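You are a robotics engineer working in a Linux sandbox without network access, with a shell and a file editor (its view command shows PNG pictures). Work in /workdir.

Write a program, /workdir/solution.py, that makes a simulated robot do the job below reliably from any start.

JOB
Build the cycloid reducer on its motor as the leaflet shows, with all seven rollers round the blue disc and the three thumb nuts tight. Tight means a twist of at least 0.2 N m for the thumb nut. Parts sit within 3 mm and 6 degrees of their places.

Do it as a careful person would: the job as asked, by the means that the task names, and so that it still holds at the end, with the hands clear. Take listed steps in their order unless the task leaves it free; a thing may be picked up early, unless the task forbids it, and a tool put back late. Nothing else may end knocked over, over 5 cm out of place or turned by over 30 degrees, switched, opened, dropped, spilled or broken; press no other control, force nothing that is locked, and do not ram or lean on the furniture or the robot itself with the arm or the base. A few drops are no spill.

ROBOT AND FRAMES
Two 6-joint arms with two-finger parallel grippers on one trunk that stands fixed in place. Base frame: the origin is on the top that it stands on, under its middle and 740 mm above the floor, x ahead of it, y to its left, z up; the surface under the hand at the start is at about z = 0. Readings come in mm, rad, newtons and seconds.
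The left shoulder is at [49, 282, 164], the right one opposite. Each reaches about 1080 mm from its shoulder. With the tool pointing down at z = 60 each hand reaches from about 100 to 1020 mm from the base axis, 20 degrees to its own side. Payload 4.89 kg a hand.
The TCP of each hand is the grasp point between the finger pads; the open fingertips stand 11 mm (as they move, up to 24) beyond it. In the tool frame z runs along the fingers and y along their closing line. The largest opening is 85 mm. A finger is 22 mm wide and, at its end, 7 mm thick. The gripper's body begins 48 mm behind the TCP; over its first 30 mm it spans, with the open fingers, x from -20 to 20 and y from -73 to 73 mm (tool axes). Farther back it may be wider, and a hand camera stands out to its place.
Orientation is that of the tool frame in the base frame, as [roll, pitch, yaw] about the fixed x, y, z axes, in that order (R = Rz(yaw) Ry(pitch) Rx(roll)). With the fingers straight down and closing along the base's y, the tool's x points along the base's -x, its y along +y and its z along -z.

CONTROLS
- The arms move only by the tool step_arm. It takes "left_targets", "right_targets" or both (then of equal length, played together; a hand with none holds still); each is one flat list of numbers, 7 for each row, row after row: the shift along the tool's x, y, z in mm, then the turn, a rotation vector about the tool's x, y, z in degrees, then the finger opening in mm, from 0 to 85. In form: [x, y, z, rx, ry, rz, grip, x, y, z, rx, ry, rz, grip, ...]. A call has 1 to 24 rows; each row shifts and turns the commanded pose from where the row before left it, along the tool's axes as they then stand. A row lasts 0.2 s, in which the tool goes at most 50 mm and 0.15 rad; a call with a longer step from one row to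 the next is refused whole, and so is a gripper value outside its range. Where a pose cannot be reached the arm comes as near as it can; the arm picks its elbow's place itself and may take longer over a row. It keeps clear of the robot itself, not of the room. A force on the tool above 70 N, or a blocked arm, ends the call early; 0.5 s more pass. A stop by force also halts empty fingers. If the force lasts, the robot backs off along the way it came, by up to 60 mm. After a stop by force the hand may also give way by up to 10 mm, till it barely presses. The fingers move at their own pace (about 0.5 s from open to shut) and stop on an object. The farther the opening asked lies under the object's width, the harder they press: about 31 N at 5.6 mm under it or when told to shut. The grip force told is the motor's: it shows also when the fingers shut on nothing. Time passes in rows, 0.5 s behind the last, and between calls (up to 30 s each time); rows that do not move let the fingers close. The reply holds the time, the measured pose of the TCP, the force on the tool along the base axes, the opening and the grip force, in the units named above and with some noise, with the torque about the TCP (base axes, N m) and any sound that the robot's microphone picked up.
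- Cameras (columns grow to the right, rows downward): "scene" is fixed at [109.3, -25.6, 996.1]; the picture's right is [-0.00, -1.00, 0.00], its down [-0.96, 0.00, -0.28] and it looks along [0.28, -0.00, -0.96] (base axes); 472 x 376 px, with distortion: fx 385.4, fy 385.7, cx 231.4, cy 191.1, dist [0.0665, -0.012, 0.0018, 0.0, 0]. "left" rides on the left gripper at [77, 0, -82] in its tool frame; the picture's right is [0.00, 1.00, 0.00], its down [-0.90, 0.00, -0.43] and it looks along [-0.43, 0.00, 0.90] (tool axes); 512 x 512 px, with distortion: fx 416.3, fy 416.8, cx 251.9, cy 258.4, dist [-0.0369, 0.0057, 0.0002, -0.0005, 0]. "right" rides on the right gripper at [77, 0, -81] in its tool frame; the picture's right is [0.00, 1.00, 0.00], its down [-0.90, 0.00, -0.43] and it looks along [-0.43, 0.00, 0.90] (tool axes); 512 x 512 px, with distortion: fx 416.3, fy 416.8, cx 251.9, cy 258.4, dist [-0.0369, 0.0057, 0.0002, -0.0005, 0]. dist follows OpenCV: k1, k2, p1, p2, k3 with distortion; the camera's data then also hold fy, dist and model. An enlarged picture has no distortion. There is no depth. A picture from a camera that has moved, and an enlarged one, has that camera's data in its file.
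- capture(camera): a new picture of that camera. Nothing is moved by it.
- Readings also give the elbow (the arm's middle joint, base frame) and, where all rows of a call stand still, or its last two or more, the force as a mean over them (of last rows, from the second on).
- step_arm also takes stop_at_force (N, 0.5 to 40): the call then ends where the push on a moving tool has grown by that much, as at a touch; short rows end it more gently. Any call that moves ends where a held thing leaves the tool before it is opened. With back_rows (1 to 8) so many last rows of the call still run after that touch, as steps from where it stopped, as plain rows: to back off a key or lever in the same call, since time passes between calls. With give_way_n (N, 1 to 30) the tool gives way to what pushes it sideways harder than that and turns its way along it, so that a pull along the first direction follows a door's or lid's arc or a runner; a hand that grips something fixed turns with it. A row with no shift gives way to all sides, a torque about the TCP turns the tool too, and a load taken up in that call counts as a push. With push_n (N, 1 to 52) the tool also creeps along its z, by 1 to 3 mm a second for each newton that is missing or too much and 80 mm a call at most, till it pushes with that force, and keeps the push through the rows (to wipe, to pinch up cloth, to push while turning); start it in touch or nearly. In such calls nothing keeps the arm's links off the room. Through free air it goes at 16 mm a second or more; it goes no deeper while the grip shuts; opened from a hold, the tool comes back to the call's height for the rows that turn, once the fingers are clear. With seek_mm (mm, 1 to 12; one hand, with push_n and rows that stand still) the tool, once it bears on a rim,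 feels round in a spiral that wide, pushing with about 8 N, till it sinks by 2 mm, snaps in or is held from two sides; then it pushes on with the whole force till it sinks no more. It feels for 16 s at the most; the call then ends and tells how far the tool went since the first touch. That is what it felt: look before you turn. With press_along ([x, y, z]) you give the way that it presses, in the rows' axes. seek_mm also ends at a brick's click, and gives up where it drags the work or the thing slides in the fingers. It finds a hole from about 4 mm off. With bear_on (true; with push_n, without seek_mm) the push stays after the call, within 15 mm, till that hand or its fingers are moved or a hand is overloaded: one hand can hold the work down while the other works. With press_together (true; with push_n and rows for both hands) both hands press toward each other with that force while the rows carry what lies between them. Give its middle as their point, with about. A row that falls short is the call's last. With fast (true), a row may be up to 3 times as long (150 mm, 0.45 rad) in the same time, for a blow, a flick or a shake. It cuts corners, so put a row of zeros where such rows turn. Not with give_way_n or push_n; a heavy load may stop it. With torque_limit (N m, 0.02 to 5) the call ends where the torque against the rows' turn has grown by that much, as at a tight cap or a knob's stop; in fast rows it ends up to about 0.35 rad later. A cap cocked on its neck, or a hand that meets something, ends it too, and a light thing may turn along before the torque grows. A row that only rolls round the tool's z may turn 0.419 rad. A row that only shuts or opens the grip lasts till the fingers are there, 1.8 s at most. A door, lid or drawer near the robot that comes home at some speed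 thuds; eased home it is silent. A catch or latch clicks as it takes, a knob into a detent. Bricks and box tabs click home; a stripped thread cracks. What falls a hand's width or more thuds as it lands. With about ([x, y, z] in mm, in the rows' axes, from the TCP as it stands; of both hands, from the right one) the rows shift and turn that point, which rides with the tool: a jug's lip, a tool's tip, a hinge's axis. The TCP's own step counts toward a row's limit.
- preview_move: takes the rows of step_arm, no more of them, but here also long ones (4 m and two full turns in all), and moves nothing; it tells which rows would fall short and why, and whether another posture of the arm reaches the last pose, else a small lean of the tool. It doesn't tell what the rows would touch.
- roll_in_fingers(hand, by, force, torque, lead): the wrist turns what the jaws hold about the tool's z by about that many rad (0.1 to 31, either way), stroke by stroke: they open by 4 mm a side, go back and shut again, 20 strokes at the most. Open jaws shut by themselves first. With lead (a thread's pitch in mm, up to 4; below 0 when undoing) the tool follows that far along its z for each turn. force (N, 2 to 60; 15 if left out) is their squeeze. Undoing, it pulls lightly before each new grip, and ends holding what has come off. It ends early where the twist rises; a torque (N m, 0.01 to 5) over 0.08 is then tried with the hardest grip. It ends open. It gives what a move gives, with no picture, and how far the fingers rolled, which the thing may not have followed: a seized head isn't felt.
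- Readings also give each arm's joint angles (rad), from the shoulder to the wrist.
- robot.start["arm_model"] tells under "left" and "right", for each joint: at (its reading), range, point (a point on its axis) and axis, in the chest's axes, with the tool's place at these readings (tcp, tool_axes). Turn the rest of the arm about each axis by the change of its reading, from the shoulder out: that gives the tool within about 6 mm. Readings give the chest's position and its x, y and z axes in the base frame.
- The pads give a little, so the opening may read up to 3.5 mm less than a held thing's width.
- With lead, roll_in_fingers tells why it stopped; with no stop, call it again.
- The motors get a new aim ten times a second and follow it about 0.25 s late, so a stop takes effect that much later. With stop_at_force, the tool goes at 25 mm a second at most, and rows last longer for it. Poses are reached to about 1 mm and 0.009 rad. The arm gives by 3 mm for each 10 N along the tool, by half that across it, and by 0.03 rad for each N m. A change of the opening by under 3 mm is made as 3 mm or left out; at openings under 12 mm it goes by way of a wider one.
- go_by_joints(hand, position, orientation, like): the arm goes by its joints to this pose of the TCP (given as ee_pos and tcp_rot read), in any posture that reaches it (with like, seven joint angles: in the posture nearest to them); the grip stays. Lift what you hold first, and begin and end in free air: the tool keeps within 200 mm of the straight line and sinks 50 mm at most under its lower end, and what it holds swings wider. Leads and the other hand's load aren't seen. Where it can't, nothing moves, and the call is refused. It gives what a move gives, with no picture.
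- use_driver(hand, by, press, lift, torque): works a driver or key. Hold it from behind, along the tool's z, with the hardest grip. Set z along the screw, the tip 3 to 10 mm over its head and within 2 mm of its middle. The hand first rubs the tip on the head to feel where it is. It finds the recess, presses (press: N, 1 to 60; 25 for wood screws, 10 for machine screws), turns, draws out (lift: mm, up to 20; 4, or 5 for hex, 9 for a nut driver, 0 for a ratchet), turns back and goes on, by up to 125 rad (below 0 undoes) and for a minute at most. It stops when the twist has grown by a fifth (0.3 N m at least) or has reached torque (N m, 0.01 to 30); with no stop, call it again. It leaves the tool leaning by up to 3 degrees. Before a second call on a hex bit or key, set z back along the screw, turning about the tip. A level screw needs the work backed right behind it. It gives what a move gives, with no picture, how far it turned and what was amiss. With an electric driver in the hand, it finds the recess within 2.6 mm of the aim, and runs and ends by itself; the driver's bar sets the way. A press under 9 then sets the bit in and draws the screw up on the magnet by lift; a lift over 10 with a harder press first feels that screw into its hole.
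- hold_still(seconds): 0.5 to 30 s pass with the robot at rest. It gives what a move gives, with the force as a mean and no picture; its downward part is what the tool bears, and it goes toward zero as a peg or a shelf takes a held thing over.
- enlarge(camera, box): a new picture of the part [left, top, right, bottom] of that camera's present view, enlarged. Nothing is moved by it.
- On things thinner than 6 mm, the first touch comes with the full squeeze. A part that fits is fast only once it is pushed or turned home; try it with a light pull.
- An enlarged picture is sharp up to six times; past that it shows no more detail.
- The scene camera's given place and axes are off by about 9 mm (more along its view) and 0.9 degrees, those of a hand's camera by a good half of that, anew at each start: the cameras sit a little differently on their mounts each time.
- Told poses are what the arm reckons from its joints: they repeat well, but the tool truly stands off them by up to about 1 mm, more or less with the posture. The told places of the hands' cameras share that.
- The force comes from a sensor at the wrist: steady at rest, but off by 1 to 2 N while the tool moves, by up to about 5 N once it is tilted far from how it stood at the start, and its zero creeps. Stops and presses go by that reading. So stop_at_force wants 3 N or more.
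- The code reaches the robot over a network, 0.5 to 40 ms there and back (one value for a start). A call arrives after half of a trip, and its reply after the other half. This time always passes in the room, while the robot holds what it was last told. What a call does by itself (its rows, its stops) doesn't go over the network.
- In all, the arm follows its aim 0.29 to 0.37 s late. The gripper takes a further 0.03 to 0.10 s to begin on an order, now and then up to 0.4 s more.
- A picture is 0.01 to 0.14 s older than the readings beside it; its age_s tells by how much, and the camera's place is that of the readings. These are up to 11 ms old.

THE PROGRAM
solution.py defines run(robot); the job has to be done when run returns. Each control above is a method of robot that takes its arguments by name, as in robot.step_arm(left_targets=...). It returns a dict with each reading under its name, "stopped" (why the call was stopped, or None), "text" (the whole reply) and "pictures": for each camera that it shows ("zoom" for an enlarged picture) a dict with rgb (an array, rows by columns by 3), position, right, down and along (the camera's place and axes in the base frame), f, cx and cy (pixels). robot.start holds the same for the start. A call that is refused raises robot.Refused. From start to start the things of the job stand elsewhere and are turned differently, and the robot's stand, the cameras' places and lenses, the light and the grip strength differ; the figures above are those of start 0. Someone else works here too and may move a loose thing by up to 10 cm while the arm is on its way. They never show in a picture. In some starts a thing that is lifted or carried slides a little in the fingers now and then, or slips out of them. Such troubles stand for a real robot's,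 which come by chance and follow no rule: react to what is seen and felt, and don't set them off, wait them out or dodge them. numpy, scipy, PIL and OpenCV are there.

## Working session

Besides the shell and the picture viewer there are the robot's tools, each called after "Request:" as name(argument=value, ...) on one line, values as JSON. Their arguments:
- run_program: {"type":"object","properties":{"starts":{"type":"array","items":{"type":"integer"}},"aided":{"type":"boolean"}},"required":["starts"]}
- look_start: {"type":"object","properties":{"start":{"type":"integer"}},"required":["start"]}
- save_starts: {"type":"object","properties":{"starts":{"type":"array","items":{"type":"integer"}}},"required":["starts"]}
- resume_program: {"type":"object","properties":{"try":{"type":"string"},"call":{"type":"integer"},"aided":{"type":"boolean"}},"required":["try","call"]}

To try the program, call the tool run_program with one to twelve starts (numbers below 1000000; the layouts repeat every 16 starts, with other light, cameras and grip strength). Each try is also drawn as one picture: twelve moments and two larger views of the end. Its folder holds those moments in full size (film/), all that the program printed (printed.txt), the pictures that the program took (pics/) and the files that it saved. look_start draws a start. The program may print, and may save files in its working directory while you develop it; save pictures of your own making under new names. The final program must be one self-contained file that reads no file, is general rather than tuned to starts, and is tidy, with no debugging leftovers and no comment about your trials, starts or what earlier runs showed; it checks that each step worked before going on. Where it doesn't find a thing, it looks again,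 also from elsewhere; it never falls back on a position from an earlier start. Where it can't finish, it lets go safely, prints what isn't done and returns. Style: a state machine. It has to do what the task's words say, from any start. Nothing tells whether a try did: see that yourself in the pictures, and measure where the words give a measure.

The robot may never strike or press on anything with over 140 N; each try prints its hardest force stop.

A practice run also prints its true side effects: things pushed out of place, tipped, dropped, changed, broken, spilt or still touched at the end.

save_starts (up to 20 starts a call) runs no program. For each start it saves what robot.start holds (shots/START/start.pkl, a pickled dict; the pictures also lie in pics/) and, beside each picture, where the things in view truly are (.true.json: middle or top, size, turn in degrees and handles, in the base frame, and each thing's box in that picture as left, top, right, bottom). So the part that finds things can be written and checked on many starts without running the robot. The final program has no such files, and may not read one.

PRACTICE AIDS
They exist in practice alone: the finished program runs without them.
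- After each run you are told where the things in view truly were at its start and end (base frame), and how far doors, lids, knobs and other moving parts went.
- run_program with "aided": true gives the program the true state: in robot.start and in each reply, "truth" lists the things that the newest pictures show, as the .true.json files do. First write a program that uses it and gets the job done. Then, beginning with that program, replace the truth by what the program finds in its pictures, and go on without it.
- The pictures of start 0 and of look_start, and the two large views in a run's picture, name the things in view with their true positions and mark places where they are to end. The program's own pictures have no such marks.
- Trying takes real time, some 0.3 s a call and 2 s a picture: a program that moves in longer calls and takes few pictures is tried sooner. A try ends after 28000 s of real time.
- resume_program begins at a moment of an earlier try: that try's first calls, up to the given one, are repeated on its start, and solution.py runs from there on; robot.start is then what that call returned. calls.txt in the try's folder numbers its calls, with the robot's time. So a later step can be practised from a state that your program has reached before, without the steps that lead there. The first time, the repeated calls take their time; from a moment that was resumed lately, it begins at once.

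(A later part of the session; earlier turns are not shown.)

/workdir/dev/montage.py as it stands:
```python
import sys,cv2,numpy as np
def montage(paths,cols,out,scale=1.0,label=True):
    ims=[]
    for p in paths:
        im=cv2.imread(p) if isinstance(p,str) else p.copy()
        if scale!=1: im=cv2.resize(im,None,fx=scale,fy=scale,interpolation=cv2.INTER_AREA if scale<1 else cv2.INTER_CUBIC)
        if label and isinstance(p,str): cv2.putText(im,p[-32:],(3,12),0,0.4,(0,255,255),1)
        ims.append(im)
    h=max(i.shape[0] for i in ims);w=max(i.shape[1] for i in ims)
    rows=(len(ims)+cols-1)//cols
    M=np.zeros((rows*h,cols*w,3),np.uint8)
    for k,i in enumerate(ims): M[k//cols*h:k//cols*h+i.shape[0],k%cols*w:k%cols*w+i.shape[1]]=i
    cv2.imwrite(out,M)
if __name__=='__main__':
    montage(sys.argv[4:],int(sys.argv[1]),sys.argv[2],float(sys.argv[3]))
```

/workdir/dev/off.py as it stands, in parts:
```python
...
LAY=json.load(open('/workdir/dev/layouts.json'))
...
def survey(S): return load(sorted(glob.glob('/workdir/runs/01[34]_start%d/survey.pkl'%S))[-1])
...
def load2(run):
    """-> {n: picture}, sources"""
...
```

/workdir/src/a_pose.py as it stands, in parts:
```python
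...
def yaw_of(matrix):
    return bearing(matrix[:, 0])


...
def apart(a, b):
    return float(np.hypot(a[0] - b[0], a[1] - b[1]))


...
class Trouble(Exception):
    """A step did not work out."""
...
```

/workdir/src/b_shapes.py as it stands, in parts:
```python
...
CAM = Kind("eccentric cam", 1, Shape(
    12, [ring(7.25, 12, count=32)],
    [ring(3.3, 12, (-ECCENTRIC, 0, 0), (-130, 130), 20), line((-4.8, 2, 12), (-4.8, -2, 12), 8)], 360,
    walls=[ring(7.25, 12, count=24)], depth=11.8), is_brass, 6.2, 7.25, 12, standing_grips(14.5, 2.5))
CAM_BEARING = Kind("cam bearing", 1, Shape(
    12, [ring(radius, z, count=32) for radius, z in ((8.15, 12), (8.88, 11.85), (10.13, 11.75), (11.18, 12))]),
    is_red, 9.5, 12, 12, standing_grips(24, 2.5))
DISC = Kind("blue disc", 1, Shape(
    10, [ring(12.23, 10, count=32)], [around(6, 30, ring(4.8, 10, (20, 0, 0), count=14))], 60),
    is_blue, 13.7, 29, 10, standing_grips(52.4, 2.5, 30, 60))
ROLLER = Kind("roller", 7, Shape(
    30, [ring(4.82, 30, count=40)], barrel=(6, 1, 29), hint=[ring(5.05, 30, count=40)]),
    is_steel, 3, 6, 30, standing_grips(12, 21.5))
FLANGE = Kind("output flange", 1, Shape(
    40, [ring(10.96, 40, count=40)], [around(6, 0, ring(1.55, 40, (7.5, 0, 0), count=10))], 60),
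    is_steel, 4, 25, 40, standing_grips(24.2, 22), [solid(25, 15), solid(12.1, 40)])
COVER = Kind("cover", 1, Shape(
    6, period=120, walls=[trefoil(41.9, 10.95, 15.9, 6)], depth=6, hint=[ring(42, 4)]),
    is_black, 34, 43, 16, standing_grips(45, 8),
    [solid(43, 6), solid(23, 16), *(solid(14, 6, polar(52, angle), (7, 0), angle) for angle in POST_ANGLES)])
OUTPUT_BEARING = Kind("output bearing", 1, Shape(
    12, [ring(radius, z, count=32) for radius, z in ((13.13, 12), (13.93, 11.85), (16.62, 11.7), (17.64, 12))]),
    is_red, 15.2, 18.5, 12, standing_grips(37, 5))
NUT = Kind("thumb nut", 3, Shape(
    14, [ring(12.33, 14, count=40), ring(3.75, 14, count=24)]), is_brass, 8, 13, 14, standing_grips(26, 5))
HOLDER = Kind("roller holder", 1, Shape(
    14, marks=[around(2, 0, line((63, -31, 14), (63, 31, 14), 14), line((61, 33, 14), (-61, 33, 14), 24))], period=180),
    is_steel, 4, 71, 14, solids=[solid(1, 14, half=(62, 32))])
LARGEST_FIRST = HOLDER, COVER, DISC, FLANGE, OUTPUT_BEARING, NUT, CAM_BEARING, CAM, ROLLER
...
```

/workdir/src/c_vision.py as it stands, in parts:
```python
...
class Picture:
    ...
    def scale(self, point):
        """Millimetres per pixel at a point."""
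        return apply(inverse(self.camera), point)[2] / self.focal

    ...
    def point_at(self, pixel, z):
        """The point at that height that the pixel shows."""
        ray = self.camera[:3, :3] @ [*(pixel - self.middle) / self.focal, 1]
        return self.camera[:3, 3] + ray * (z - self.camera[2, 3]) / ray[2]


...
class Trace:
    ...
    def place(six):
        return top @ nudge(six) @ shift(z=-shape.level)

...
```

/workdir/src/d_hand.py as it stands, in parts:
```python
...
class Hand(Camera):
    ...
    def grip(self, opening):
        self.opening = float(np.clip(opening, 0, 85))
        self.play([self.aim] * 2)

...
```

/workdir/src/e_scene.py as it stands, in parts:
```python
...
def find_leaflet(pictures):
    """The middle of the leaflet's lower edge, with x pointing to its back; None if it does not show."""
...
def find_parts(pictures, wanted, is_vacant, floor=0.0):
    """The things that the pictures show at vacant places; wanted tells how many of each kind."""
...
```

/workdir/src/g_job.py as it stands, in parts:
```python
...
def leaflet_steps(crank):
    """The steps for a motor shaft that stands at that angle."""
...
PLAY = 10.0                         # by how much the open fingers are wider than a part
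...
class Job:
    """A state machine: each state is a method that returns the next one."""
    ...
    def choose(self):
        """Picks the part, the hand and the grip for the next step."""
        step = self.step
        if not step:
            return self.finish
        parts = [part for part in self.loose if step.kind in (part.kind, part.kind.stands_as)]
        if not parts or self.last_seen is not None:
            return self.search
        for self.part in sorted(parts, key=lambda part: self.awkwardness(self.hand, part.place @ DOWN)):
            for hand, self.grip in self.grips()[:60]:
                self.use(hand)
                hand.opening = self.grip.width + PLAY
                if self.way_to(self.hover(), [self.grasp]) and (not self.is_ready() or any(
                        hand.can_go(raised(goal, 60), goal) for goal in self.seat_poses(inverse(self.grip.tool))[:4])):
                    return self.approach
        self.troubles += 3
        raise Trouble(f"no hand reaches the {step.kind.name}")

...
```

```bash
            self.part.kind, self.held = kind.stands_as, max(ends, key=lambda foot: foot[2, 3])
        return self.put_down

    def carry(self):
        """Brings the part over its seat."""
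        step = self.step
        for goal in self.seat_poses(self.held):
            way = self.way_to(raised(goal, step.entry + 12), [raised(goal, step.drop)])
            if way:
                self.goal = goal
                self.follow(way, 25)
                return self.align
        raise Trouble("the hand does not reach the seat")

    def align(self):
        """Checks that the part still sits between the fingers as it did."""
        kind, guess = self.step.kind, self.hand.measured @ self.held
        place, support = self.sight(kind.shape, [guess], 4, (2, 2, 0.01, 0.5, 0.5, 3))
        top = shift(z=kind.shape.level)
        if support < 0.45 or not is_near(place @ top, guess @ top, 0.8, 3):
            raise Trouble(f"the {kind.name} has slid in the fingers")
        return self.insert

    def insert(self):
        """Lowers the part by feel until it bears on its seat."""
        hand, step, goal = self.hand, self.step, self.goal

        def is_down():
            return hand.measured[2, 3] - goal[2, 3] < step.drop + 1.5

        self.follow([raised(goal, step.entry + 2)])
        for force in (5, 8, 12):
            hand.go(raised(goal, step.drop - 5), step=3, stop_at_force=force)
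            if is_down() or not self.holds():
                break
        else:
            hand.seek(3)
        if not is_down() or not self.holds() or hand.measured[2, 3] - goal[2, 3] < step.drop - 3.5:
            raise Trouble(f"the {step.kind.name} does not go onto its seat")
        return self.tighten if step.kind is NUT else self.release

    def tighten(self):
        """Runs the nut down its stud until the twist has risen."""
        hand, height, self.held = self.hand, self.step.drop, None
        for _ in range(7):
            hand.note(self.robot.roll_in_fingers(hand=hand.name, by=31, force=15, torque=TWIST, lead=1.0))
            hand.opening, stop = hand.width, hand.reading["stopped"] or ""
            reached = re.search(r"at about ([\d.]+) N m", stop)
            if "rose to the torque" in stop or reached and float(reached[1]) > LEAST_TWIST:
                return self.release
            height = max(0, height - hand.reading["fingers rolled"] / (2 * np.pi))
            hand.go(raised(self.goal, height))
        self.troubles = PATIENCE
        raise Trouble("the nut does not get tight")

    def release(self):
        hand = self.hand
        hand.grip(max(hand.opening, self.grip.width + 6))
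        self.loose.remove(self.part)
        self.part = self.held = None
        self.resume = self.check
        self.follow([raised(hand.aim, 35)], 10)
        return self.check

    def check(self):
        """Looks whether the part sits on its seat; if not, it counts as loose again."""
        step, kind = self.step, self.step.kind
        if kind is COVER:
            next(self.views(apply(self.hand.housing, (0, 0, PLATE + 10)), 190), None)
        else:
            self.track_housing()
        seat, self.resume = self.seat(step), self.choose
        place, support = self.sight(kind.shape, [seat], 3)
        if support < CLEAR or not is_near(place, seat, 1.2, 4):
            place = self.examine(kind, seat)
            if place is None:
                self.last_seen = seat[:3, 3]
                raise Trouble(f"the {kind.name} is not on its seat")
            place = turned_like(place, seat, kind.shape.period)
            if not is_near(place, seat, 3, 5) or abs(place[2, 3] - seat[2, 3]) > 2:
                self.loose.append(Part(kind, place))
                raise Trouble(f"the {kind.name} does not sit well")
        if kind is COVER:
            step.offset = inverse(self.hand.housing) @ upright(*place[:2, 3], seat[2, 3], yaw_of(place))
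        step.done, self.troubles = True, 0
        self.sight_stud()
        return self.choose

    def put_down(self):
        """Sets the held part on a free spot, or else back where it was, to be gripped anew."""
        hand, part = self.hand, self.part
        for goal in chain(islice(self.resting_poses(), 40), [self.grasp]):
            way = self.way_to(raised(goal, 15), [goal])
            if way:
                self.follow(way, 25)
                hand.go(raised(goal, -4), step=3, stop_at_force=4)
                place = hand.measured @ self.held
                hand.grip(self.grip.width + PLAY)
                part.place = upright(*place[:2, 3], 0, yaw_of(place))
                self.part = self.held = None
                self.follow([raised(hand.aim, 45)], 10)
                return self.review if self.troubles < PATIENCE else self.finish
        raise Trouble("there is no free spot within reach")

    def review(self):
        """Makes sure of the housing's place before a new try."""
        self.track_housing()
        self.sight_stud()
        return self.choose

    def recover(self):
        """Frees the hand after a trouble."""
        hand, part = self.hand, self.part
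        if self.holds():
            return self.put_down
        if part:
            self.last_seen = part.spot if self.held is None else hand.measured[:3, 3]
            self.loose.remove(part)
            self.part = self.held = None
            hand.grip(max(hand.opening, hand.width + PLAY))
            hand.rise(140, step=10)
        return self.resume if self.troubles < PATIENCE else self.finish

    def finish(self):
        self.hand.rise(OVER_LEAFLET + 30)


def run(robot):
    Job(robot).run()
EOF
python3 - <<'EOF'
p='/workdir/src/d_hand.py'; s=open(p).read()
s=s.replace('''    def grip(self, opening):''','''    def rise(self, height, step=40.0):
        if self.aim[2, 3] < height:
            self.go(shift(z=height - self.aim[2, 3]) @ self.aim, step=step)

    def grip(self, opening):''')
open(p,'w').write(s)
p='/workdir/src/a_pose.py'; s=open(p).read()
s=s.replace("from itertools import islice","from itertools import chain, islice")
open(p,'w').write(s)
p='/workdir/dev/debug.py'; s=open(p).read()
s=s.replace('''def find_parts(pictures, wanted, is_vacant):
    out = _fp(pictures, wanted, is_vacant); log('   found', [(p.kind.name, *map(int, p.place[:3, 3].round())) for p in out]); return out''','''def find_parts(pictures, wanted, is_vacant, floor=0.0):
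    out = _fp(pictures, wanted, is_vacant, floor)
    if out: log('   found', [(('lying ' if p.kind.stands_as else '') + p.kind.name, *map(int, p.place[:3, 3].round())) for p in out])
    return out
_tri = triangulate
def triangulate(shape, sights):
    pl, su = _tri(shape, sights); log('   triangulated %s at %s lean %.1f yaw %.1f support %.2f' % ([p.n for p, _ in sights], pl[:3, 3], lean_of(pl), yaw_of(pl), su)); return pl, su''')
s=s.replace("name = next((k for k, v in globals().items() if v is shape or getattr(v, 'shape', 0) is shape), '?')","name = next((k for k, v in globals().items() if v is shape or getattr(v, 'shape', 0) is shape), '?')")
s=s.replace("_locate = locate","LYING_ROLLER, LYING_CAM = FALLEN\n_locate = locate")
s=s.replace("log('%s %s' % (name.upper(), '%d %s' % (self.steps.index(s), s.kind.name) if s else ''))","log('%s %s %s' % (name.upper(), '%d %s' % (self.steps.index(s), s.kind.name) if s else '', '%s %s' % (self.hand.name, list(vars(self.grip).values())) if name == 'approach' else ''))")
open(p,'w').write(s)
p='/workdir/dev/off.py'; s=open(p).read()
s=s.replace("class FakeHand:","LYING_ROLLER, LYING_CAM = FALLEN\nclass FakeHand:")
open(p,'w').write(s)
EOF
cd /workdir && ./build.sh && grep -n all_yaws solution.py; cat dev/t_find.py
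```

```text
exec(open('dev/off.py').read())
cv2.setNumThreads(1)
NAME={'eccentric cam':CAM,'cam bearing':CAM_BEARING,'lobed disc':DISC,'steel roller':ROLLER,'output flange':FLANGE,'reducer cover':COVER,'output bearing':OUTPUT_BEARING,'thumb nut':NUT}
for S in map(int,sys.argv[1:]):
    P,H=survey(S); T=LAY[str(S)]; W=[p for p in P if p.tag=='survey']; t=time.time()
    L=find_leaflet(W[::5]); h=H['left'].housing
    def vacant(kind,s):
        l=apply(inverse(L),s); q=apply(inverse(h),s)
        return -60<s[0]<700 and abs(s[1])<600 and not(l[0]>-3 and abs(l[1])<213) and np.abs(q[:2]).max()>55
    parts=find_parts(W,{k:k.count for k in LARGEST_FIRST},vacant)
    out=[]; ds=[]
    for o in T:
        if o['name'] in NAME:
            d=min([apart(o['centre'],p.place[:3,3]) for p in parts if p.kind is NAME[o['name']]]+[999])
            if d>(22 if 'cover' in o['name'] else 4): out.append(('MISS',o['name'],o['centre'],round(d,1)))
            elif 'cover' not in o['name']: ds.append(d)
    ex=[(p.kind.name,p.place[:2,3].round().tolist()) for p in parts if min(apart(o['centre'],p.place[:3,3]) for o in T)>22]
    print(S,len(parts),round(time.time()-t,1),round(max(ds),1),out,'extra',ex,flush=True)
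```

```bash
cd /workdir && python3 - <<'EOF'
p='src/g_job.py'; s=open(p).read()
s=s.replace('''        self.troubles += 3
        raise Trouble(f"no hand reaches''','''        self.loose.remove(self.part)
        self.last_seen, self.part, self.troubles = self.part.spot, None, self.troubles + 3
        raise Trouble(f"no hand reaches''')
s=s.replace("hand.grip(max(hand.opening, hand.width + PLAY))","hand.grip(max(hand.opening, self.grip.width + PLAY))")
open(p,'w').write(s)
EOF
cat > dev/t_find.py <<'EOF'
exec(open('dev/off.py').read())
cv2.setNumThreads(1)
NAME={'eccentric cam':CAM,'cam bearing':CAM_BEARING,'lobed disc':DISC,'steel roller':ROLLER,'output flange':FLANGE,'reducer cover':COVER,'output bearing':OUTPUT_BEARING,'thumb nut':NUT,'roller holder':HOLDER}
def job(H,L):
    j=Job.__new__(Job); j.hand=H['left']; j.leaflet=L; j.loose=[]; j.part=None; j.steps=leaflet_steps(0); j.phantoms=[]; return j
if __name__=='__main__':
  for a in sys.argv[1:]:
    if '_' in a: P,H=load2(a); P=list(P.values()); S=int(a.split('start')[1])%16; W=[p for p in P if p.tag=='survey' and p.scale(p.point_at(p.size/2,0))>0.5 and p.source.name!='scene']; W=W[:15]+W[17:32]+[p for p in P if p.tag=='survey' and p.source.name=='scene'][1:]
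    else: S=int(a); P,H=survey(S); W=[p for p in P if p.tag=='survey']
    T=LAY[str(S)]; t=time.time()
    j=job(H,find_leaflet(W[:30:5]))
    parts=find_parts(W,{k:k.count for k in LARGEST_FIRST},j.is_vacant)
    out=[]; ds=[]
    for o in T:
        if o['name'] in NAME:
            d=min([apart(o['centre'],p.spot) for p in parts if p.kind is NAME[o['name']]]+[999])
            if d>(22 if 'cover' in o['name'] else 4): out.append(('MISS',o['name'],o['centre'],round(d,1)))
            elif 'cover' not in o['name']: ds.append(d)
    ex=[(p.kind.name,p.place[:2,3].round().tolist(),round(yaw_of(p.place))) for p in parts if min(apart(o['centre'],p.spot) for o in T)>22]
    print(a,len(W),len(parts),round(time.time()-t,1),round(max(ds),1),out,'extra',ex,flush=True)
EOF
(python3 dev/t_find.py 0 1 2 3 4 5 6 7 019_start24 > dev/o0.txt 2>&1 &) ; python3 dev/t_find.py 8 9 10 11 12 13 14 15 019_start25 > dev/o1.txt 2>&1; sleep 5; cat dev/o0.txt dev/o1.txt
```

```text
0 30 17 19.9 2.5 [] extra [('roller holder', [232.0, 200.0], -90), ('thumb nut', [325.0, 134.0], 0)]
1 30 17 19.6 2.6 [] extra [('roller holder', [234.0, 101.0], 90), ('thumb nut', [321.0, 6.0], 0)]
2 30 17 19.0 2.1 [] extra []
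3 30 17 19.6 1.7 [] extra []
4 30 17 20.6 2.2 [] extra []
5 30 17 21.0 2.9 [] extra []
6 30 17 20.3 1.3 [] extra [('roller holder', [233.0, 150.0], 90), ('thumb nut', [428.0, -160.0], 0)]
7 30 17 20.7 2.0 [] extra [('roller holder', [234.0, 100.0], 90), ('thumb nut', [456.0, -106.0], 0)]
019_start24 43 17 23.4 3.2 [] extra [('roller holder', [234.0, 199.0], -90), ('thumb nut', [439.0, -51.0], 0)]
8 30 17 19.7 1.4 [('MISS', 'steel roller', [269.0, 370.0, 15.0], 150.6)] extra [('roller holder', [233.0, 200.0], 90), ('thumb nut', [439.0, -50.0], 0), ('roller', [332.0, 507.0], 0)]
9 30 17 20.4 1.7 [] extra []
10 30 17 18.8 3.0 [] extra []
11 30 17 18.7 1.3 [] extra []
12 30 17 18.9 1.8 [] extra []
13 30 17 21.6 1.8 [] extra [('roller holder', [233.0, 250.0], -90), ('thumb nut', [162.0, 75.0], 0)]
14 30 17 20.9 1.3 [] extra []
15 30 17 21.3 1.8 [] extra [('roller holder', [234.0, 100.0], 90), ('thumb nut', [443.0, -215.0], 0)]
019_start25 43 17 23.8 2.1 [('MISS', 'steel roller', [436.0, 24.0, 15.0], 39.8)] extra [('roller', [534.0, -97.0], 0)]
```

```bash
cd /workdir; ls; wc -l src/*.py dev/debug.py; cat build.sh; cat src/a_pose.py src/b_shapes.py
```

```text
build.sh
dev
pics
runs
shots
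solution.py
src
start0
   78 src/a_pose.py
  249 src/b_shapes.py
  213 src/c_vision.py
  138 src/d_hand.py
  136 src/e_scene.py
   61 src/f_room.py
  536 src/g_job.py
   80 dev/debug.py
 1491 total
#!/bin/bash
cd /workdir; if [ "$1" = final ]; then cat src/*.py > solution.py; else cat src/*.py dev/debug.py "$@" > solution.py; fi; python3 -m py_compile solution.py && rm -rf __pycache__
import re
from dataclasses import dataclass
from itertools import chain, islice
from typing import Callable

import cv2
import numpy as np
from scipy import ndimage
from scipy.spatial.transform import Rotation


# ---------------------------------------------------------------- poses (4 x 4, mm and degrees)

def pose(position=(0, 0, 0), rotation=np.eye(3)):
    matrix = np.eye(4)
    matrix[:3, :3], matrix[:3, 3] = rotation, position
    return matrix


def turn(x=0.0, y=0.0, z=0.0):
    return pose(rotation=Rotation.from_rotvec([x, y, z], degrees=True).as_matrix())


def shift(x=0.0, y=0.0, z=0.0):
    return pose((x, y, z))


def upright(x, y, z, yaw):
    return shift(x, y, z) @ turn(z=yaw)


def nudge(six):
    return shift(*six[:3]) @ turn(*six[3:6])


def inverse(matrix):
    return np.linalg.inv(matrix)


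def apply(matrix, points):
    return np.asarray(points, float) @ matrix[:3, :3].T + matrix[:3, 3]


def rotvec(matrix):
    return Rotation.from_matrix(matrix[:3, :3]).as_rotvec(degrees=True)


def bearing(vector):
    return np.degrees(np.arctan2(vector[1], vector[0]))


def yaw_of(matrix):
    return bearing(matrix[:, 0])


def wrap(angle, period=360.0):
    return (angle + period / 2) % period - period / 2


def polar(radius, angle, z=0.0):
    return np.array([radius * np.cos(np.radians(angle)), radius * np.sin(np.radians(angle)), z])


def apart(a, b):
    return float(np.hypot(a[0] - b[0], a[1] - b[1]))


DOWN = turn(y=180)
CAMERA_LEAN = 25.4


class Trouble(Exception):
    """A step did not work out."""


def fingertip(opening):
    """How far the fingertips stand beyond the TCP."""
    return np.sqrt(57.15 ** 2 - (opening / 2 - 6.2) ** 2) - 33.1


# ---------------------------------------------------------------- the parts, each in a frame at the middle of its foot

def ring(radius, z, centre=(0, 0, 0), arc=(0, 360), count=None):
    """Points with tangents on a level circle."""
    count = count or int(np.clip(radius * (arc[1] - arc[0]) / 90, 8, 48))
    angles = arc[0] + (arc[1] - arc[0]) * (np.arange(count) + 0.5) / count
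    return np.array([[*(polar(radius, angle, z) + centre), *polar(1, angle + 90)] for angle in angles])


def line(start, end, count):
    start, way = np.array(start, float), np.subtract(end, start)
    return np.array([[*(start + way * (k + 0.5) / count), *way / np.linalg.norm(way)] for k in range(count)])


def moved(matrix, edges):
    return np.hstack([apply(matrix, edges[:, :3]), edges[:, 3:] @ matrix[:3, :3].T])


def around(count, first, *edges):
    return np.vstack([moved(turn(z=first + 360 * k / count), np.vstack(edges)) for k in range(count)])


def trefoil(body, tip, root, z):
    """The outline of a round plate with three arms that end round the posts."""
    foot = polar(body, np.degrees(np.arcsin(root / body)), z)
    way = foot - (POST_CIRCLE, 0, z)
    angle = bearing(way) - np.degrees(np.arccos(tip / np.linalg.norm(way)))
    end = polar(tip, angle, z) + (POST_CIRCLE, 0, 0)
    return around(3, 90, ring(body, z, arc=(bearing(foot) + 3, 117 - bearing(foot)), count=16),
                  ring(tip, z, (POST_CIRCLE, 0, 0), (-angle, angle), 10),
                  line(end, foot, 7), line(foot * (1, -1, 1), end * (1, -1, 1), 7))


def flanks(eye, radius, low, high):
    """The two lines along which a cylinder round the z axis curves out of sight."""
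    swing = np.degrees(np.arccos(min(1, radius / np.hypot(*eye[:2]))))
    return [line(polar(radius, angle, low), polar(radius, angle, high), int((high - low) / 2))
            for angle in (bearing(eye) + swing, bearing(eye) - swing)]


class Shape:
    """The edges by which a thing is known.

    circles: on its top and round its axis, alike at any yaw; marks: other edges of its top, which repeat
    with the period; walls: the upper edges of sides of that depth, which show only as the thing's outline;
    barrel: radius and heights of its round side; hint: edges to look for first, if not the circles.
    """

    def __init__(self, level, circles=(), marks=(), period=None, walls=(), depth=0.0, barrel=None, hint=()):
        self.level, self.period, self.depth, self.barrel = level, period, depth, barrel
        self.top, self.walls, self.hint = (np.vstack([np.zeros((0, 6)), *edges])
                                           for edges in ([*circles, *marks], walls, hint or circles))
        self.extent = np.hypot(*np.vstack([self.top, self.walls])[:, :2].T).max()
        self.idle = [] if period else [5]   # the turn that changes nothing, among three shifts and three turns

    def seen_from(self, eye):
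        facing = (np.cross(self.walls[:, 3:], (0, 0, 1)) * (eye - self.walls[:, :3])).sum(1) > 0
        edges = [self.walls - np.outer(facing, (0, 0, self.depth, 0, 0, 0)), self.top]
        if self.barrel and np.hypot(*eye[:2]) > 0.25 * np.linalg.norm(eye):
            edges += flanks(eye, *self.barrel)
        return np.vstack(edges)

    def edges(self, place, picture):
        """Those that the picture should show of the thing at that place."""
        edges = self.seen_from(picture.eye(place))
        return edges[picture.shows(apply(place, edges[:, :3]))]

    def turns(self, place, pace=1.0):
        """The place at all yaws that differ, the rim going that many mm from one to the next."""
        count = int(np.radians(self.period or 0) * self.extent / pace) + 1
        return [place @ turn(z=(self.period or 0) * k / count) for k in range(count)]

    def hints(self, place, picture):
        """Places and edges with which to comb a picture."""
        if len(self.hint):
            return [(place, self.hint)]
        return [(each, self.seen_from(picture.eye(each))) for each in self.turns(place, 3 * picture.scale(place[:3, 3]))]


class Lying(Shape):
    """A cylinder that lies along x, with end faces of a radius of their own."""

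    def __init__(self, radius, length, face):
        super().__init__(radius, marks=[line((-length / 2, -radius, radius), (length / 2, radius, radius), 50)],
                         period=180)
        self.standing = shift(-length / 2, 0, radius) @ turn(y=90)
        self.length, self.face, self.idle = length, face, [3]

    def seen_from(self, eye):
        eye = apply(inverse(self.standing), eye)
        ends = [ring(self.face, z, arc=(bearing(eye) - 70, bearing(eye) + 70), count=10) for z in (0, self.length)]
        return moved(self.standing, np.vstack(ends + flanks(eye, self.level, 1, self.length - 1)))


PLATE, ECCENTRIC, ROLLER_CIRCLE, POST_CIRCLE, POST_TOP, STUD_TOP = 58.0, 2.5, 33.0, 60.0, 78.0, 92.5
POST_ANGLES = 90, 210, 330

HOUSING = Shape(PLATE, marks=[around(7, 0, ring(6.17, PLATE, (ROLLER_CIRCLE, 0, 0), count=20))], period=360 / 7)
OUTLINE = Shape(PLATE, period=120, walls=[trefoil(45, 11, 15.2, PLATE)], depth=14)
SHAFT = Shape(76, marks=[ring(3, 76, arc=(-125, 125), count=24), line((-1.92, 2.1, 76), (-1.92, -2.1, 76), 10)],
              period=360)
STUD = Shape(8.5, [ring(2.45, 8.5, count=24)])


def hue(colour):
    """How red and how blue a colour is, each against its green."""
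    colour = np.moveaxis(colour, -1, 0)
    return np.array([colour[0] - colour[1], colour[2] - colour[1]]) / (colour.sum(0) + 1)


def is_orange(colour):
    red, blue = hue(colour)
    return (red > 0.08) & (blue < -0.1)


def is_brass(colour, beside):
    red, blue = hue(colour)
    return -0.03 < red < 0.2 and blue < (-0.01 if colour.max() > 235 else -0.05)


def is_red(colour, beside):
    red, blue = hue(colour)
    return red > 0.02 and blue > -0.09


def is_blue(colour, beside):
    return hue(colour)[1] > 0.07


def is_grey(colour, beside):
    return np.abs(hue(colour)).max() < 0.07


def is_steel(colour, beside):
    return is_grey(colour, beside) and colour.sum() > 0.9 * beside.sum()


def is_black(colour, beside):
    return np.abs(hue(colour)).max() < 0.08 and colour.sum() < 0.7 * beside.sum()


def solid(radius, top, middle=(0, 0), half=(0, 0), yaw=0):
    """An upright prism over all that lies within the radius of a rectangle."""
    return (*middle[:2], yaw, *half, radius, top)


@dataclass(eq=False)
class Grip:
    """A way to hold a part: the tool is tilted about the fingers' closing line and moved aside across it."""

    width: float
    hold: float     # the fingertips' height over the part's foot
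    yaw: float
    tilt: float = 0
    aside: float = 0
    cost: float = 0

    @property
    def tool(self):
        """The tool's pose in the part's frame."""
        height = max(self.hold, 2 + abs((11 * np.sign(self.tilt) - self.aside) * np.sin(np.radians(self.tilt))))
        return (upright(0, 0, height, self.yaw) @ turn(y=self.tilt) @ shift(x=-self.aside)
                @ DOWN @ shift(z=-fingertip(self.width - 2)))


def standing_grips(width, hold, first=0, step=15):
    return [Grip(width, hold, yaw, tilt, 7 * np.sign(tilt), cost=tilt and 8 + abs(tilt) / 10)
            for tilt in (0, 15, -15, 30, -30, 45, -45) for yaw in range(first, 360, max(step, 30 if tilt else 15))]


def lying_grips(width, length):
    """Steep ones by which a lying cylinder can be stood up, and others that only get it to a better spot."""
    return ([Grip(width, 2, yaw, tilt, 7 * np.sign(tilt)) for yaw in (0, 180) for tilt in (55, -35)]
            + [Grip(width, 2, yaw, 0, aside, cost=12) for yaw in (0, 180) for aside in (0, 7, -7)]
            + [Grip(length, 2, yaw, tilt, aside, cost=14 + abs(tilt) / 5)
               for yaw in (90, 270) for tilt in (0, 20, -20) for aside in (0, 7, -7)])


@dataclass(eq=False)
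class Kind:
    name: str
    count: int
    shape: Shape
    looks: Callable     # tests the colour of its top against the colour beside it
    swatch: float       # the radius at which the top has that colour
    radius: float
    height: float
    grips: list = ()
    solids: list = ()   # the room that it takes, if that is no plain cylinder
    stands_as: "Kind" = None


def fallen(kind, face, looks):
    radius, length = kind.radius, kind.height
    return Kind(kind.name, 0, Lying(radius, length, face), looks, 3, radius, 2 * radius,
                lying_grips(2 * radius, length), [solid(1, 2 * radius, half=(length / 2 - 1, radius - 1))], kind)


CAM = Kind("eccentric cam", 1, Shape(
    12, [ring(7.25, 12, count=32)],
    [ring(3.3, 12, (-ECCENTRIC, 0, 0), (-130, 130), 20), line((-4.8, 2, 12), (-4.8, -2, 12), 8)], 360,
    walls=[ring(7.25, 12, count=24)], depth=11.8), is_brass, 6.2, 7.25, 12, standing_grips(14.5, 2.5))
CAM_BEARING = Kind("cam bearing", 1, Shape(
    12, [ring(radius, z, count=32) for radius, z in ((8.15, 12), (8.88, 11.85), (10.13, 11.75), (11.18, 12))]),
    is_red, 9.5, 12, 12, standing_grips(24, 2.5))
DISC = Kind("blue disc", 1, Shape(
    10, [ring(12.23, 10, count=32)], [around(6, 30, ring(4.8, 10, (20, 0, 0), count=14))], 60),
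    is_blue, 13.7, 29, 10, standing_grips(52.4, 2.5, 30, 60))
ROLLER = Kind("roller", 7, Shape(
    30, [ring(4.82, 30, count=40)], barrel=(6, 1, 29), hint=[ring(5.05, 30, count=40)]),
    is_steel, 3, 6, 30, standing_grips(12, 21.5))
FLANGE = Kind("output flange", 1, Shape(
    40, [ring(10.96, 40, count=40)], [around(6, 0, ring(1.55, 40, (7.5, 0, 0), count=10))], 60),
    is_steel, 4, 25, 40, standing_grips(24.2, 22), [solid(25, 15), solid(12.1, 40)])
COVER = Kind("cover", 1, Shape(
    6, period=120, walls=[trefoil(41.9, 10.95, 15.9, 6)], depth=6, hint=[ring(42, 4)]),
    is_black, 34, 43, 16, standing_grips(45, 8),
    [solid(43, 6), solid(23, 16), *(solid(14, 6, polar(52, angle), (7, 0), angle) for angle in POST_ANGLES)])
OUTPUT_BEARING = Kind("output bearing", 1, Shape(
    12, [ring(radius, z, count=32) for radius, z in ((13.13, 12), (13.93, 11.85), (16.62, 11.7), (17.64, 12))]),
    is_red, 15.2, 18.5, 12, standing_grips(37, 5))
NUT = Kind("thumb nut", 3, Shape(
    14, [ring(12.33, 14, count=40), ring(3.75, 14, count=24)]), is_brass, 8, 13, 14, standing_grips(26, 5))
HOLDER = Kind("roller holder", 1, Shape(
    14, marks=[around(2, 0, line((63, -31, 14), (63, 31, 14), 14), line((61, 33, 14), (-61, 33, 14), 24))], period=180),
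    is_steel, 4, 71, 14, solids=[solid(1, 14, half=(62, 32))])

LARGEST_FIRST = HOLDER, COVER, DISC, FLANGE, OUTPUT_BEARING, NUT, CAM_BEARING, CAM, ROLLER
FALLEN = fallen(ROLLER, 4.82, is_grey), fallen(CAM, 7.25, is_brass)


@dataclass(eq=False)
class Part:
    kind: Kind
    place: np.ndarray

    @property
    def spot(self):
        return self.place[:3, 3]

    def solids(self):
        return placed(self.place, self.kind.solids or [solid(self.kind.radius, self.kind.height)])


def placed(place, solids):
    return [(*apply(place, (x, y, 0))[:2], yaw + yaw_of(place), *size, place[2, 3] + top)
            for x, y, yaw, *size, top in solids]
```

```bash
cd /workdir; cat src/c_vision.py src/d_hand.py
```

```text
# ---------------------------------------------------------------- pictures

class Picture:
    """An enlarged picture that knows where it was taken from."""

    def __init__(self, data, source):
        self.rgb, self.source = data["rgb"].astype(np.float32), source
        self.tool, self.opening = source.measured, source.width
        self.focal, self.middle = data["f"], np.array([data["cx"], data["cy"]])
        self.size = np.array(self.rgb.shape[1::-1])

    @property
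    def camera(self):
        return self.tool @ self.source.mount

    def eye(self, frame):
        """The camera's position in that frame."""
        return apply(inverse(frame), self.camera[:3, 3])

    def project(self, points):
        camera = self.camera
        local = (np.asarray(points, float) - camera[:3, 3]) @ camera[:3, :3]
        return local[..., :2] / np.maximum(local[..., 2:], 1.0) * self.focal + self.middle

    def shows(self, points):
        """Which of the points lie in the picture and not behind a finger."""
        pixels = self.project(points)
        inside = ((pixels >= 3) & (pixels <= self.size - 4)).all(-1)
        if self.opening is None:
            return inside
        eye, local = self.eye(self.tool), apply(inverse(self.tool), points)
        ray = local - eye
        enters, leaves = ((eye[0] - x) / np.maximum(-ray[..., 0], 1e-3) for x in (13, -13))
        last = np.minimum(np.minimum(leaves, 1), (fingertip(self.opening) + 2 - eye[2]) / np.maximum(ray[..., 2], 1e-3))
        hidden = (last >= enters) & (np.abs(eye[1] + last * ray[..., 1]) > self.opening / 2 - 0.5)
        return inside & ~hidden

    def onto(self, plane, points):
        """Where the rays through the points meet the xy plane of that frame, in that frame."""
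        eye, local = self.eye(plane), apply(inverse(plane), points)
        return eye[:2] + (local[..., :2] - eye[:2]) * eye[2] / (eye[2] - local[..., 2:])

    def sample(self, pixels):
        pixels = pixels.astype(np.float32)
        return cv2.remap(self.rgb, pixels[..., 0], pixels[..., 1], cv2.INTER_CUBIC, borderMode=cv2.BORDER_REPLICATE)

    def colour(self, points):
        """The typical colour at the points."""
        return np.median(self.sample(self.project(points)[None])[0], axis=0)

    def scale(self, point):
        """Millimetres per pixel at a point."""
        return apply(inverse(self.camera), point)[2] / self.focal

    def flat(self, plane, half, step):
        """A square of the plane as from straight above, and which of its pixels are seen."""
        def points(pixels):
            return apply(plane, np.concatenate([(pixels - half) * step, 0 * pixels[..., :1]], -1))

        size, corners = (2 * half + 1,) * 2, half + 10.0 * np.array([(-1, -1), (1, -1), (1, 1), (-1, 1)])
        mapping = cv2.getPerspectiveTransform(self.project(points(corners)).astype(np.float32),
                                              corners.astype(np.float32))
        steps = np.linspace(0, 2 * half, min(half, 120))
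        seen = self.shows(points(np.stack(np.meshgrid(steps, steps), -1))).astype(np.float32)
        return (cv2.warpPerspective(self.rgb, mapping, size, borderMode=cv2.BORDER_REPLICATE),
                cv2.resize(seen, size))

    def point_at(self, pixel, z):
        """The point at that height that the pixel shows."""
        ray = self.camera[:3, :3] @ [*(pixel - self.middle) / self.focal, 1]
        return self.camera[:3, 3] + ray * (z - self.camera[2, 3]) / ray[2]


# ---------------------------------------------------------------- finding shapes

CHANNELS = np.array([[0.33, 0.33, 0.33], [1.0, -1.0, 0.0], [0.0, -1.0, 1.0]], np.float32)


def grain(image):
    """The direction of the edges at each pixel as a doubled angle, weak where there is none."""
    smooth = cv2.GaussianBlur(np.log(np.maximum(image, 0) + 12) @ CHANNELS.T, (0, 0), 0.8)
    gx, gy = (cv2.Sobel(smooth, cv2.CV_32F, dx, 1 - dx, scale=1 / 8) for dx in (1, 0))
    xx, yy, xy = (gx * gx).sum(-1), (gy * gy).sum(-1), (gx * gy).sum(-1)
    return np.stack([yy - xx, -2 * xy], -1) / (xx + yy + 0.015 ** 2)[..., None]


class Search:
    """Slides edges over the middle of a plane in a picture."""

    def __init__(self, picture, plane, radius, step):
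        self.picture, self.plane, self.step = picture, plane, step
        self.half = int(radius / step) + 1
        image, seen = picture.flat(plane, self.half, step)
        self.field = grain(image) * seen[..., None]

    def matches(self, place, edges, least):
        """The best places, with their scores, for edges that are moved along the plane from the given place."""
        edges = moved(place, edges)
        start, end = (self.picture.onto(self.plane, edges[:, :3] + 0.1 * k * edges[:, 3:]) for k in (0, 1))
        doubled = 2 * np.arctan2(*(end - start).T[::-1])
        cells = np.rint(start / self.step).astype(int)
        corner = cells.min(0)
        stencil = np.zeros((*(cells.max(0) - corner + 1)[::-1], 2), np.float32)
        if max(stencil.shape) > 2 * self.half:
            return []
        np.add.at(stencil, tuple((cells - corner).T[::-1]), np.stack([np.cos(doubled), np.sin(doubled)], 1))
        scores = cv2.matchTemplate(self.field, stencil, cv2.TM_CCORR) / max(len(edges), 20)
        tops = np.argwhere((scores >= least) & (scores == cv2.dilate(scores, np.ones((7, 7)))))
        height = apply(inverse(self.plane), edges[:, :3].mean(0))[2]
        axes = self.plane[:3, :2] * self.step * (1 - height / self.picture.eye(self.plane)[2])
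        return [(scores[tuple(top)], shift(*axes @ (top[::-1] - corner - self.half)) @ place)
                for top in sorted(tops, key=lambda top: -scores[tuple(top)])[:40]]


class Trace:
    """The edges that a picture shows next to those of a shape at a given place."""

    def __init__(self, picture, shape, place, reach):
        self.picture, edges = picture, shape.edges(place, picture)
        self.points, self.scale = edges[:, :3], picture.scale(apply(place, (0, 0, shape.level)))
        self.noise = max(0.08, 0.4 * self.scale)
        if len(edges) < 12:
            raise Trouble("the thing is out of sight")
        pixels, ahead = (picture.project(apply(place, self.points + 0.1 * k * edges[:, 3:])) for k in (0, 1))
        along = (ahead - pixels) / np.linalg.norm(ahead - pixels, axis=1, keepdims=True)
        self.across = along[:, ::-1] * (1, -1)
        span = max(reach / self.scale, 1.5)
        steps = np.arange(-int(2 * span) - 6, int(2 * span) + 7) / 2
        strip = pixels[:, None] + steps[:, None] * self.across[:, None]
        profile = np.mean([picture.sample(strip + k * along[:, None]) for k in (-2, -1, 0, 1, 2)], axis=0)
        slope = ndimage.gaussian_filter1d(profile @ CHANNELS.T, 2.0, axis=1, order=1)
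        slope = np.linalg.norm(slope, axis=2) / (profile.mean((1, 2))[:, None] + 12)
        crest = np.zeros_like(slope)
        crest[:, 1:-1] = slope[:, 1:-1] * (slope[:, 1:-1] >= np.maximum(slope[:, :-2], slope[:, 2:]))
        best = np.clip(np.argmax(np.sqrt(crest) * np.maximum(1 - (steps / (1.3 * span)) ** 2, 0), 1), 1, len(steps) - 2)
        before, top, after = (slope[np.arange(len(best)), best + k] for k in (-1, 0, 1))
        offset = steps[best] + np.clip(0.25 * (before - after) / (before - 2 * top + after - 1e-9), -0.5, 0.5)
        self.found = pixels + offset[:, None] * self.across
        self.weight = top ** 2 / (top ** 2 + 0.006 ** 2)

    def misfit(self, place):
        """How far the shape's edges lie from the found ones, in units of their noise."""
        gaps = ((self.picture.project(apply(place, self.points)) - self.found) * self.across).sum(1)
        return gaps * self.scale / self.noise

    def support(self, place):
        return float(np.mean(self.weight * (np.abs(self.misfit(place)) < 2.5)))


def settle(misfit, weight, spread, start, slack=1.0):
    """Robust least squares for numbers that are expected to lie within the spread of zero."""
    values, spread = np.array(start, float), np.array(spread, float)
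    for _ in range(4):
        gaps = misfit(values)
        slopes = np.stack([(misfit(values + 1e-3 * unit) - gaps) / 1e-3 for unit in np.eye(len(values))], 1)
        trust = 0.25 * weight / (1 + (gaps / slack) ** 2)
        normal = slopes.T @ (trust[:, None] * slopes) + np.diag(spread ** -2)
        values -= np.linalg.solve(normal, slopes.T @ (trust * gaps) + values / spread ** 2)
    return values


def fit(pictures, shape, guess, spread, reaches=(1.0, 0.5, 0.3)):
    """Refines a guess; gives the place and the share of the shape's edges that the pictures bear out."""
    top, values, spread = guess @ shift(z=shape.level), np.zeros(6), np.array(spread, float)
    spread[shape.idle] = 0.01

    def place(six):
        return top @ nudge(six) @ shift(z=-shape.level)

    for reach in reaches:
        traces = [Trace(picture, shape, place(values), reach) for picture in pictures]
        values = settle(lambda six: np.concatenate([trace.misfit(place(six)) for trace in traces]),
                        np.concatenate([trace.weight for trace in traces]), spread, values, 1 + 3 * reach)
    return place(values), float(np.mean([trace.support(place(values)) for trace in traces]))


STANDING, ANYHOW = (5, 5, 0.01, 0.01, 0.01, 10), (5, 5, 5, 10, 10, 10)


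def locate(picture, shape, guesses, radius, spread=STANDING):
    """The best fit of a shape within about the radius of any of the guesses, and its support."""
    plane = guesses[0] @ shift(z=shape.level)
    step = max(picture.scale(plane[:3, 3]), shape.extent / 90, 0.25)
    extent = np.abs(picture.onto(plane, apply(guesses[0], shape.edges(guesses[0], picture)[:, :3]))).max(initial=0)
    search = Search(picture, plane, max(extent, shape.extent) + radius + 3, step)
    matches = []
    for guess in guesses:
        edges = shape.edges(guess, picture)
        if len(edges) >= 12:
            matches += [(score, place) for score, place in search.matches(guess, edges, 0.15)
                        if np.linalg.norm((place - guess)[:3, 3]) < radius][:2]
    best = guesses[0], 0.0
    for _, place in sorted(matches, key=lambda match: -match[0])[:3]:
        try:
            best = max(best, fit([picture], shape, place, spread), key=lambda result: result[1])
        except Trouble:
            continue
    return best


def triangulate(shape, sights):
    """The fit in space of a shape to (picture, place) pairs from different sides."""
    eyes = [picture.camera[:3, 3] for picture, _ in sights]
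    tops = [apply(place, (0, 0, shape.level)) for _, place in sights]
    across = [np.eye(3) - np.outer(top - eye, top - eye) / np.sum((top - eye) ** 2) for eye, top in zip(eyes, tops)]
    top = np.linalg.lstsq(sum(across), sum(matrix @ eye for matrix, eye in zip(across, eyes)), rcond=None)[0]
    try:
        return fit([picture for picture, _ in sights], shape, shift(*top - tops[0]) @ sights[0][1], ANYHOW,
                   (1.5, 1.0, 0.5, 0.3))
    except Trouble:
        return sights[0][1], 0.0


# ---------------------------------------------------------------- cameras and hands

class Camera:
    """A camera; its pose is the measured one of what carries it, times its mount."""

    measured, width = np.eye(4), None

    def __init__(self, robot, name):
        self.robot, self.name, self.lens = robot, name, robot.start["pictures"][name]
        self.size = np.array(self.lens["rgb"].shape[1::-1])
        axes = Rotation.from_matrix(np.column_stack([self.lens[axis] for axis in ("right", "down", "along")]))
        self.mount = inverse(self.measured) @ pose(self.lens["position"], axes.as_matrix())

    def enlarge(self, middle, share):
        """A picture of that share of the view's width and height round a pixel."""
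        half = self.size * np.clip(share, 1 / 6, 1) / 2
        middle = np.clip(middle, half, self.size - half)
        box = [int(round(edge)) for edge in (*(middle - half), *(middle + half))]
        return Picture(self.robot.enlarge(camera=self.name, box=box)["pictures"]["zoom"], self)

    def look(self, point, radius):
        """A picture of what lies within the radius of the point."""
        local, focal = apply(inverse(self.measured @ self.mount), point), self.lens["f"]
        return self.enlarge(focal * local[:2] / local[2] + (self.lens["cx"], self.lens["cy"]),
                            2.1 * focal * radius * np.linalg.norm(local) / local[2] ** 2 / self.size.min())

    def look_around(self):
        """The whole view, then its four quarters."""
        return [self.enlarge(self.size / 2, 1)] + [self.enlarge(self.size * (u, v), 0.56)
                                                   for v in (0, 1) for u in (0, 1)]


class Hand(Camera):
    """One arm with its gripper and camera."""

    WRIST_OFFSET, WRIST_LENGTH, ROLL_RANGE = 133.5, 242.0, 172.0

    def __init__(self, robot, name):
        self.reading = robot.start
        super().__init__(robot, name)
        self.side = 1 if name == "left" else -1
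        self.base = np.array(robot.start["arm_model"][name]["point"][0][:2])
        self.aim, self.opening, self.parked = self.measured, 85.0, False
        self.housing = None     # the housing's place as this arm reckons it

    @property
    def measured(self):
        rotation = Rotation.from_euler("xyz", self.reading[self.name + "_tcp_rot"]).as_matrix()
        return pose(self.reading[self.name + "_ee_pos"], rotation)

    @property
    def width(self):
        return self.reading[self.name + "_grip_width"]

    def wrist(self, tool):
        """The way from the arm's base to its wrist, seen from above, when the tool is at this pose."""
        return apply(tool, (0, 0, -self.WRIST_LENGTH))[:2] - self.base

    def heading(self, tool):
        """The direction of the arm's plane."""
        way = self.wrist(tool)
        return bearing(way) + self.side * np.degrees(np.arcsin(min(1, self.WRIST_OFFSET / np.hypot(*way))))

    def roll(self, tool):
        """The last joint's share of the tool's yaw."""
        return wrap(bearing(tool[:, 1]) - 90 - self.heading(tool))

    def path(self, poses, step, swing):
        """Close poses from the commanded one through the given ones, turning as the wrist's range allows."""
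        path = [self.aim]
        for goal in poses:
            start = path[-1]
            spin = self.roll(goal) - self.roll(start) + wrap(self.heading(goal) - self.heading(start))
            tilt = rotvec(inverse(start) @ turn(z=-spin) @ goal)
            way = goal[:3, 3] - start[:3, 3]
            count = int(np.ceil(max(1, np.linalg.norm(way) / step, (abs(spin) + np.linalg.norm(tilt)) / swing)))
            path += [pose(start[:3, 3] + way * part, (turn(z=spin * part) @ start @ turn(*tilt * part))[:3, :3])
                     for part in np.arange(1, count + 1) / count]
        return path

    def targets(self, path):
        changes = [inverse(here) @ there for here, there in zip(path, path[1:])]
        return {self.name + "_targets": [float(value) for change in changes
                                         for value in (*change[:3, 3], *rotvec(change), self.opening)]}

    def can_go(self, *poses):
        if any(abs(self.roll(goal)) > self.ROLL_RANGE for goal in poses):
            return False
        try:
            return "fall short" not in self.robot.preview_move(**self.targets(self.path(poses, 1000, 90)))["text"]
        except self.robot.Refused:
            return False

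    def is_at(self, tool):
        error = inverse(tool) @ self.measured
        return np.linalg.norm(error[:3, 3]) < 2.5 and np.linalg.norm(rotvec(error)) < 2

    def note(self, reply, aim=None):
        """Takes in a reply; the commanded pose is kept only where the tool has followed it."""
        self.reading = reply
        if aim is not None and self.is_at(aim):
            error = inverse(aim) @ self.measured
            self.aim = aim @ nudge(0.15 * np.concatenate([error[:3, 3], rotvec(error)]))
        else:
            self.aim = self.measured

    def play(self, poses, **options):
        """One call through close poses, with a rest at the last; tells whether it ran to its end."""
        reply = self.robot.step_arm(**self.targets(self.path([*poses, poses[-1]], 49, 8.5)), **options)
        whole = not reply["stopped"] and "out of reach" not in reply["text"]
        self.note(reply, poses[-1] if whole else None)
        return whole

    def go(self, *poses, step=40.0, **options):
        """Moves through the poses; tells whether the tool got to the last one."""
        path = self.path(poses, step, 8)[1:]
        if not all(self.play(path[first:first + 21], **options) for first in range(0, len(path), 21)):
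            return False
        return self.is_at(path[-1]) or self.play(path[-1:], **options) and self.is_at(path[-1])

    def rise(self, height, step=40.0):
        if self.aim[2, 3] < height:
            self.go(shift(z=height - self.aim[2, 3]) @ self.aim, step=step)

    def grip(self, opening):
        self.opening = float(np.clip(opening, 0, 85))
        self.play([self.aim] * 2)

    def seek(self, width):
        """Presses down and feels round for the hole."""
        self.note(self.robot.step_arm(**self.targets([self.aim] * 3), push_n=10, seek_mm=width))

    def view_pose(self, point, distance, yaw, lean=CAMERA_LEAN):
        """The tool's pose from which the camera sees the point, leaning that much from straight down."""
        tool = upright(*point, yaw) @ turn(y=CAMERA_LEAN - lean) @ DOWN
        return tool @ shift(*-apply(self.mount, (0, 0, distance)))
```

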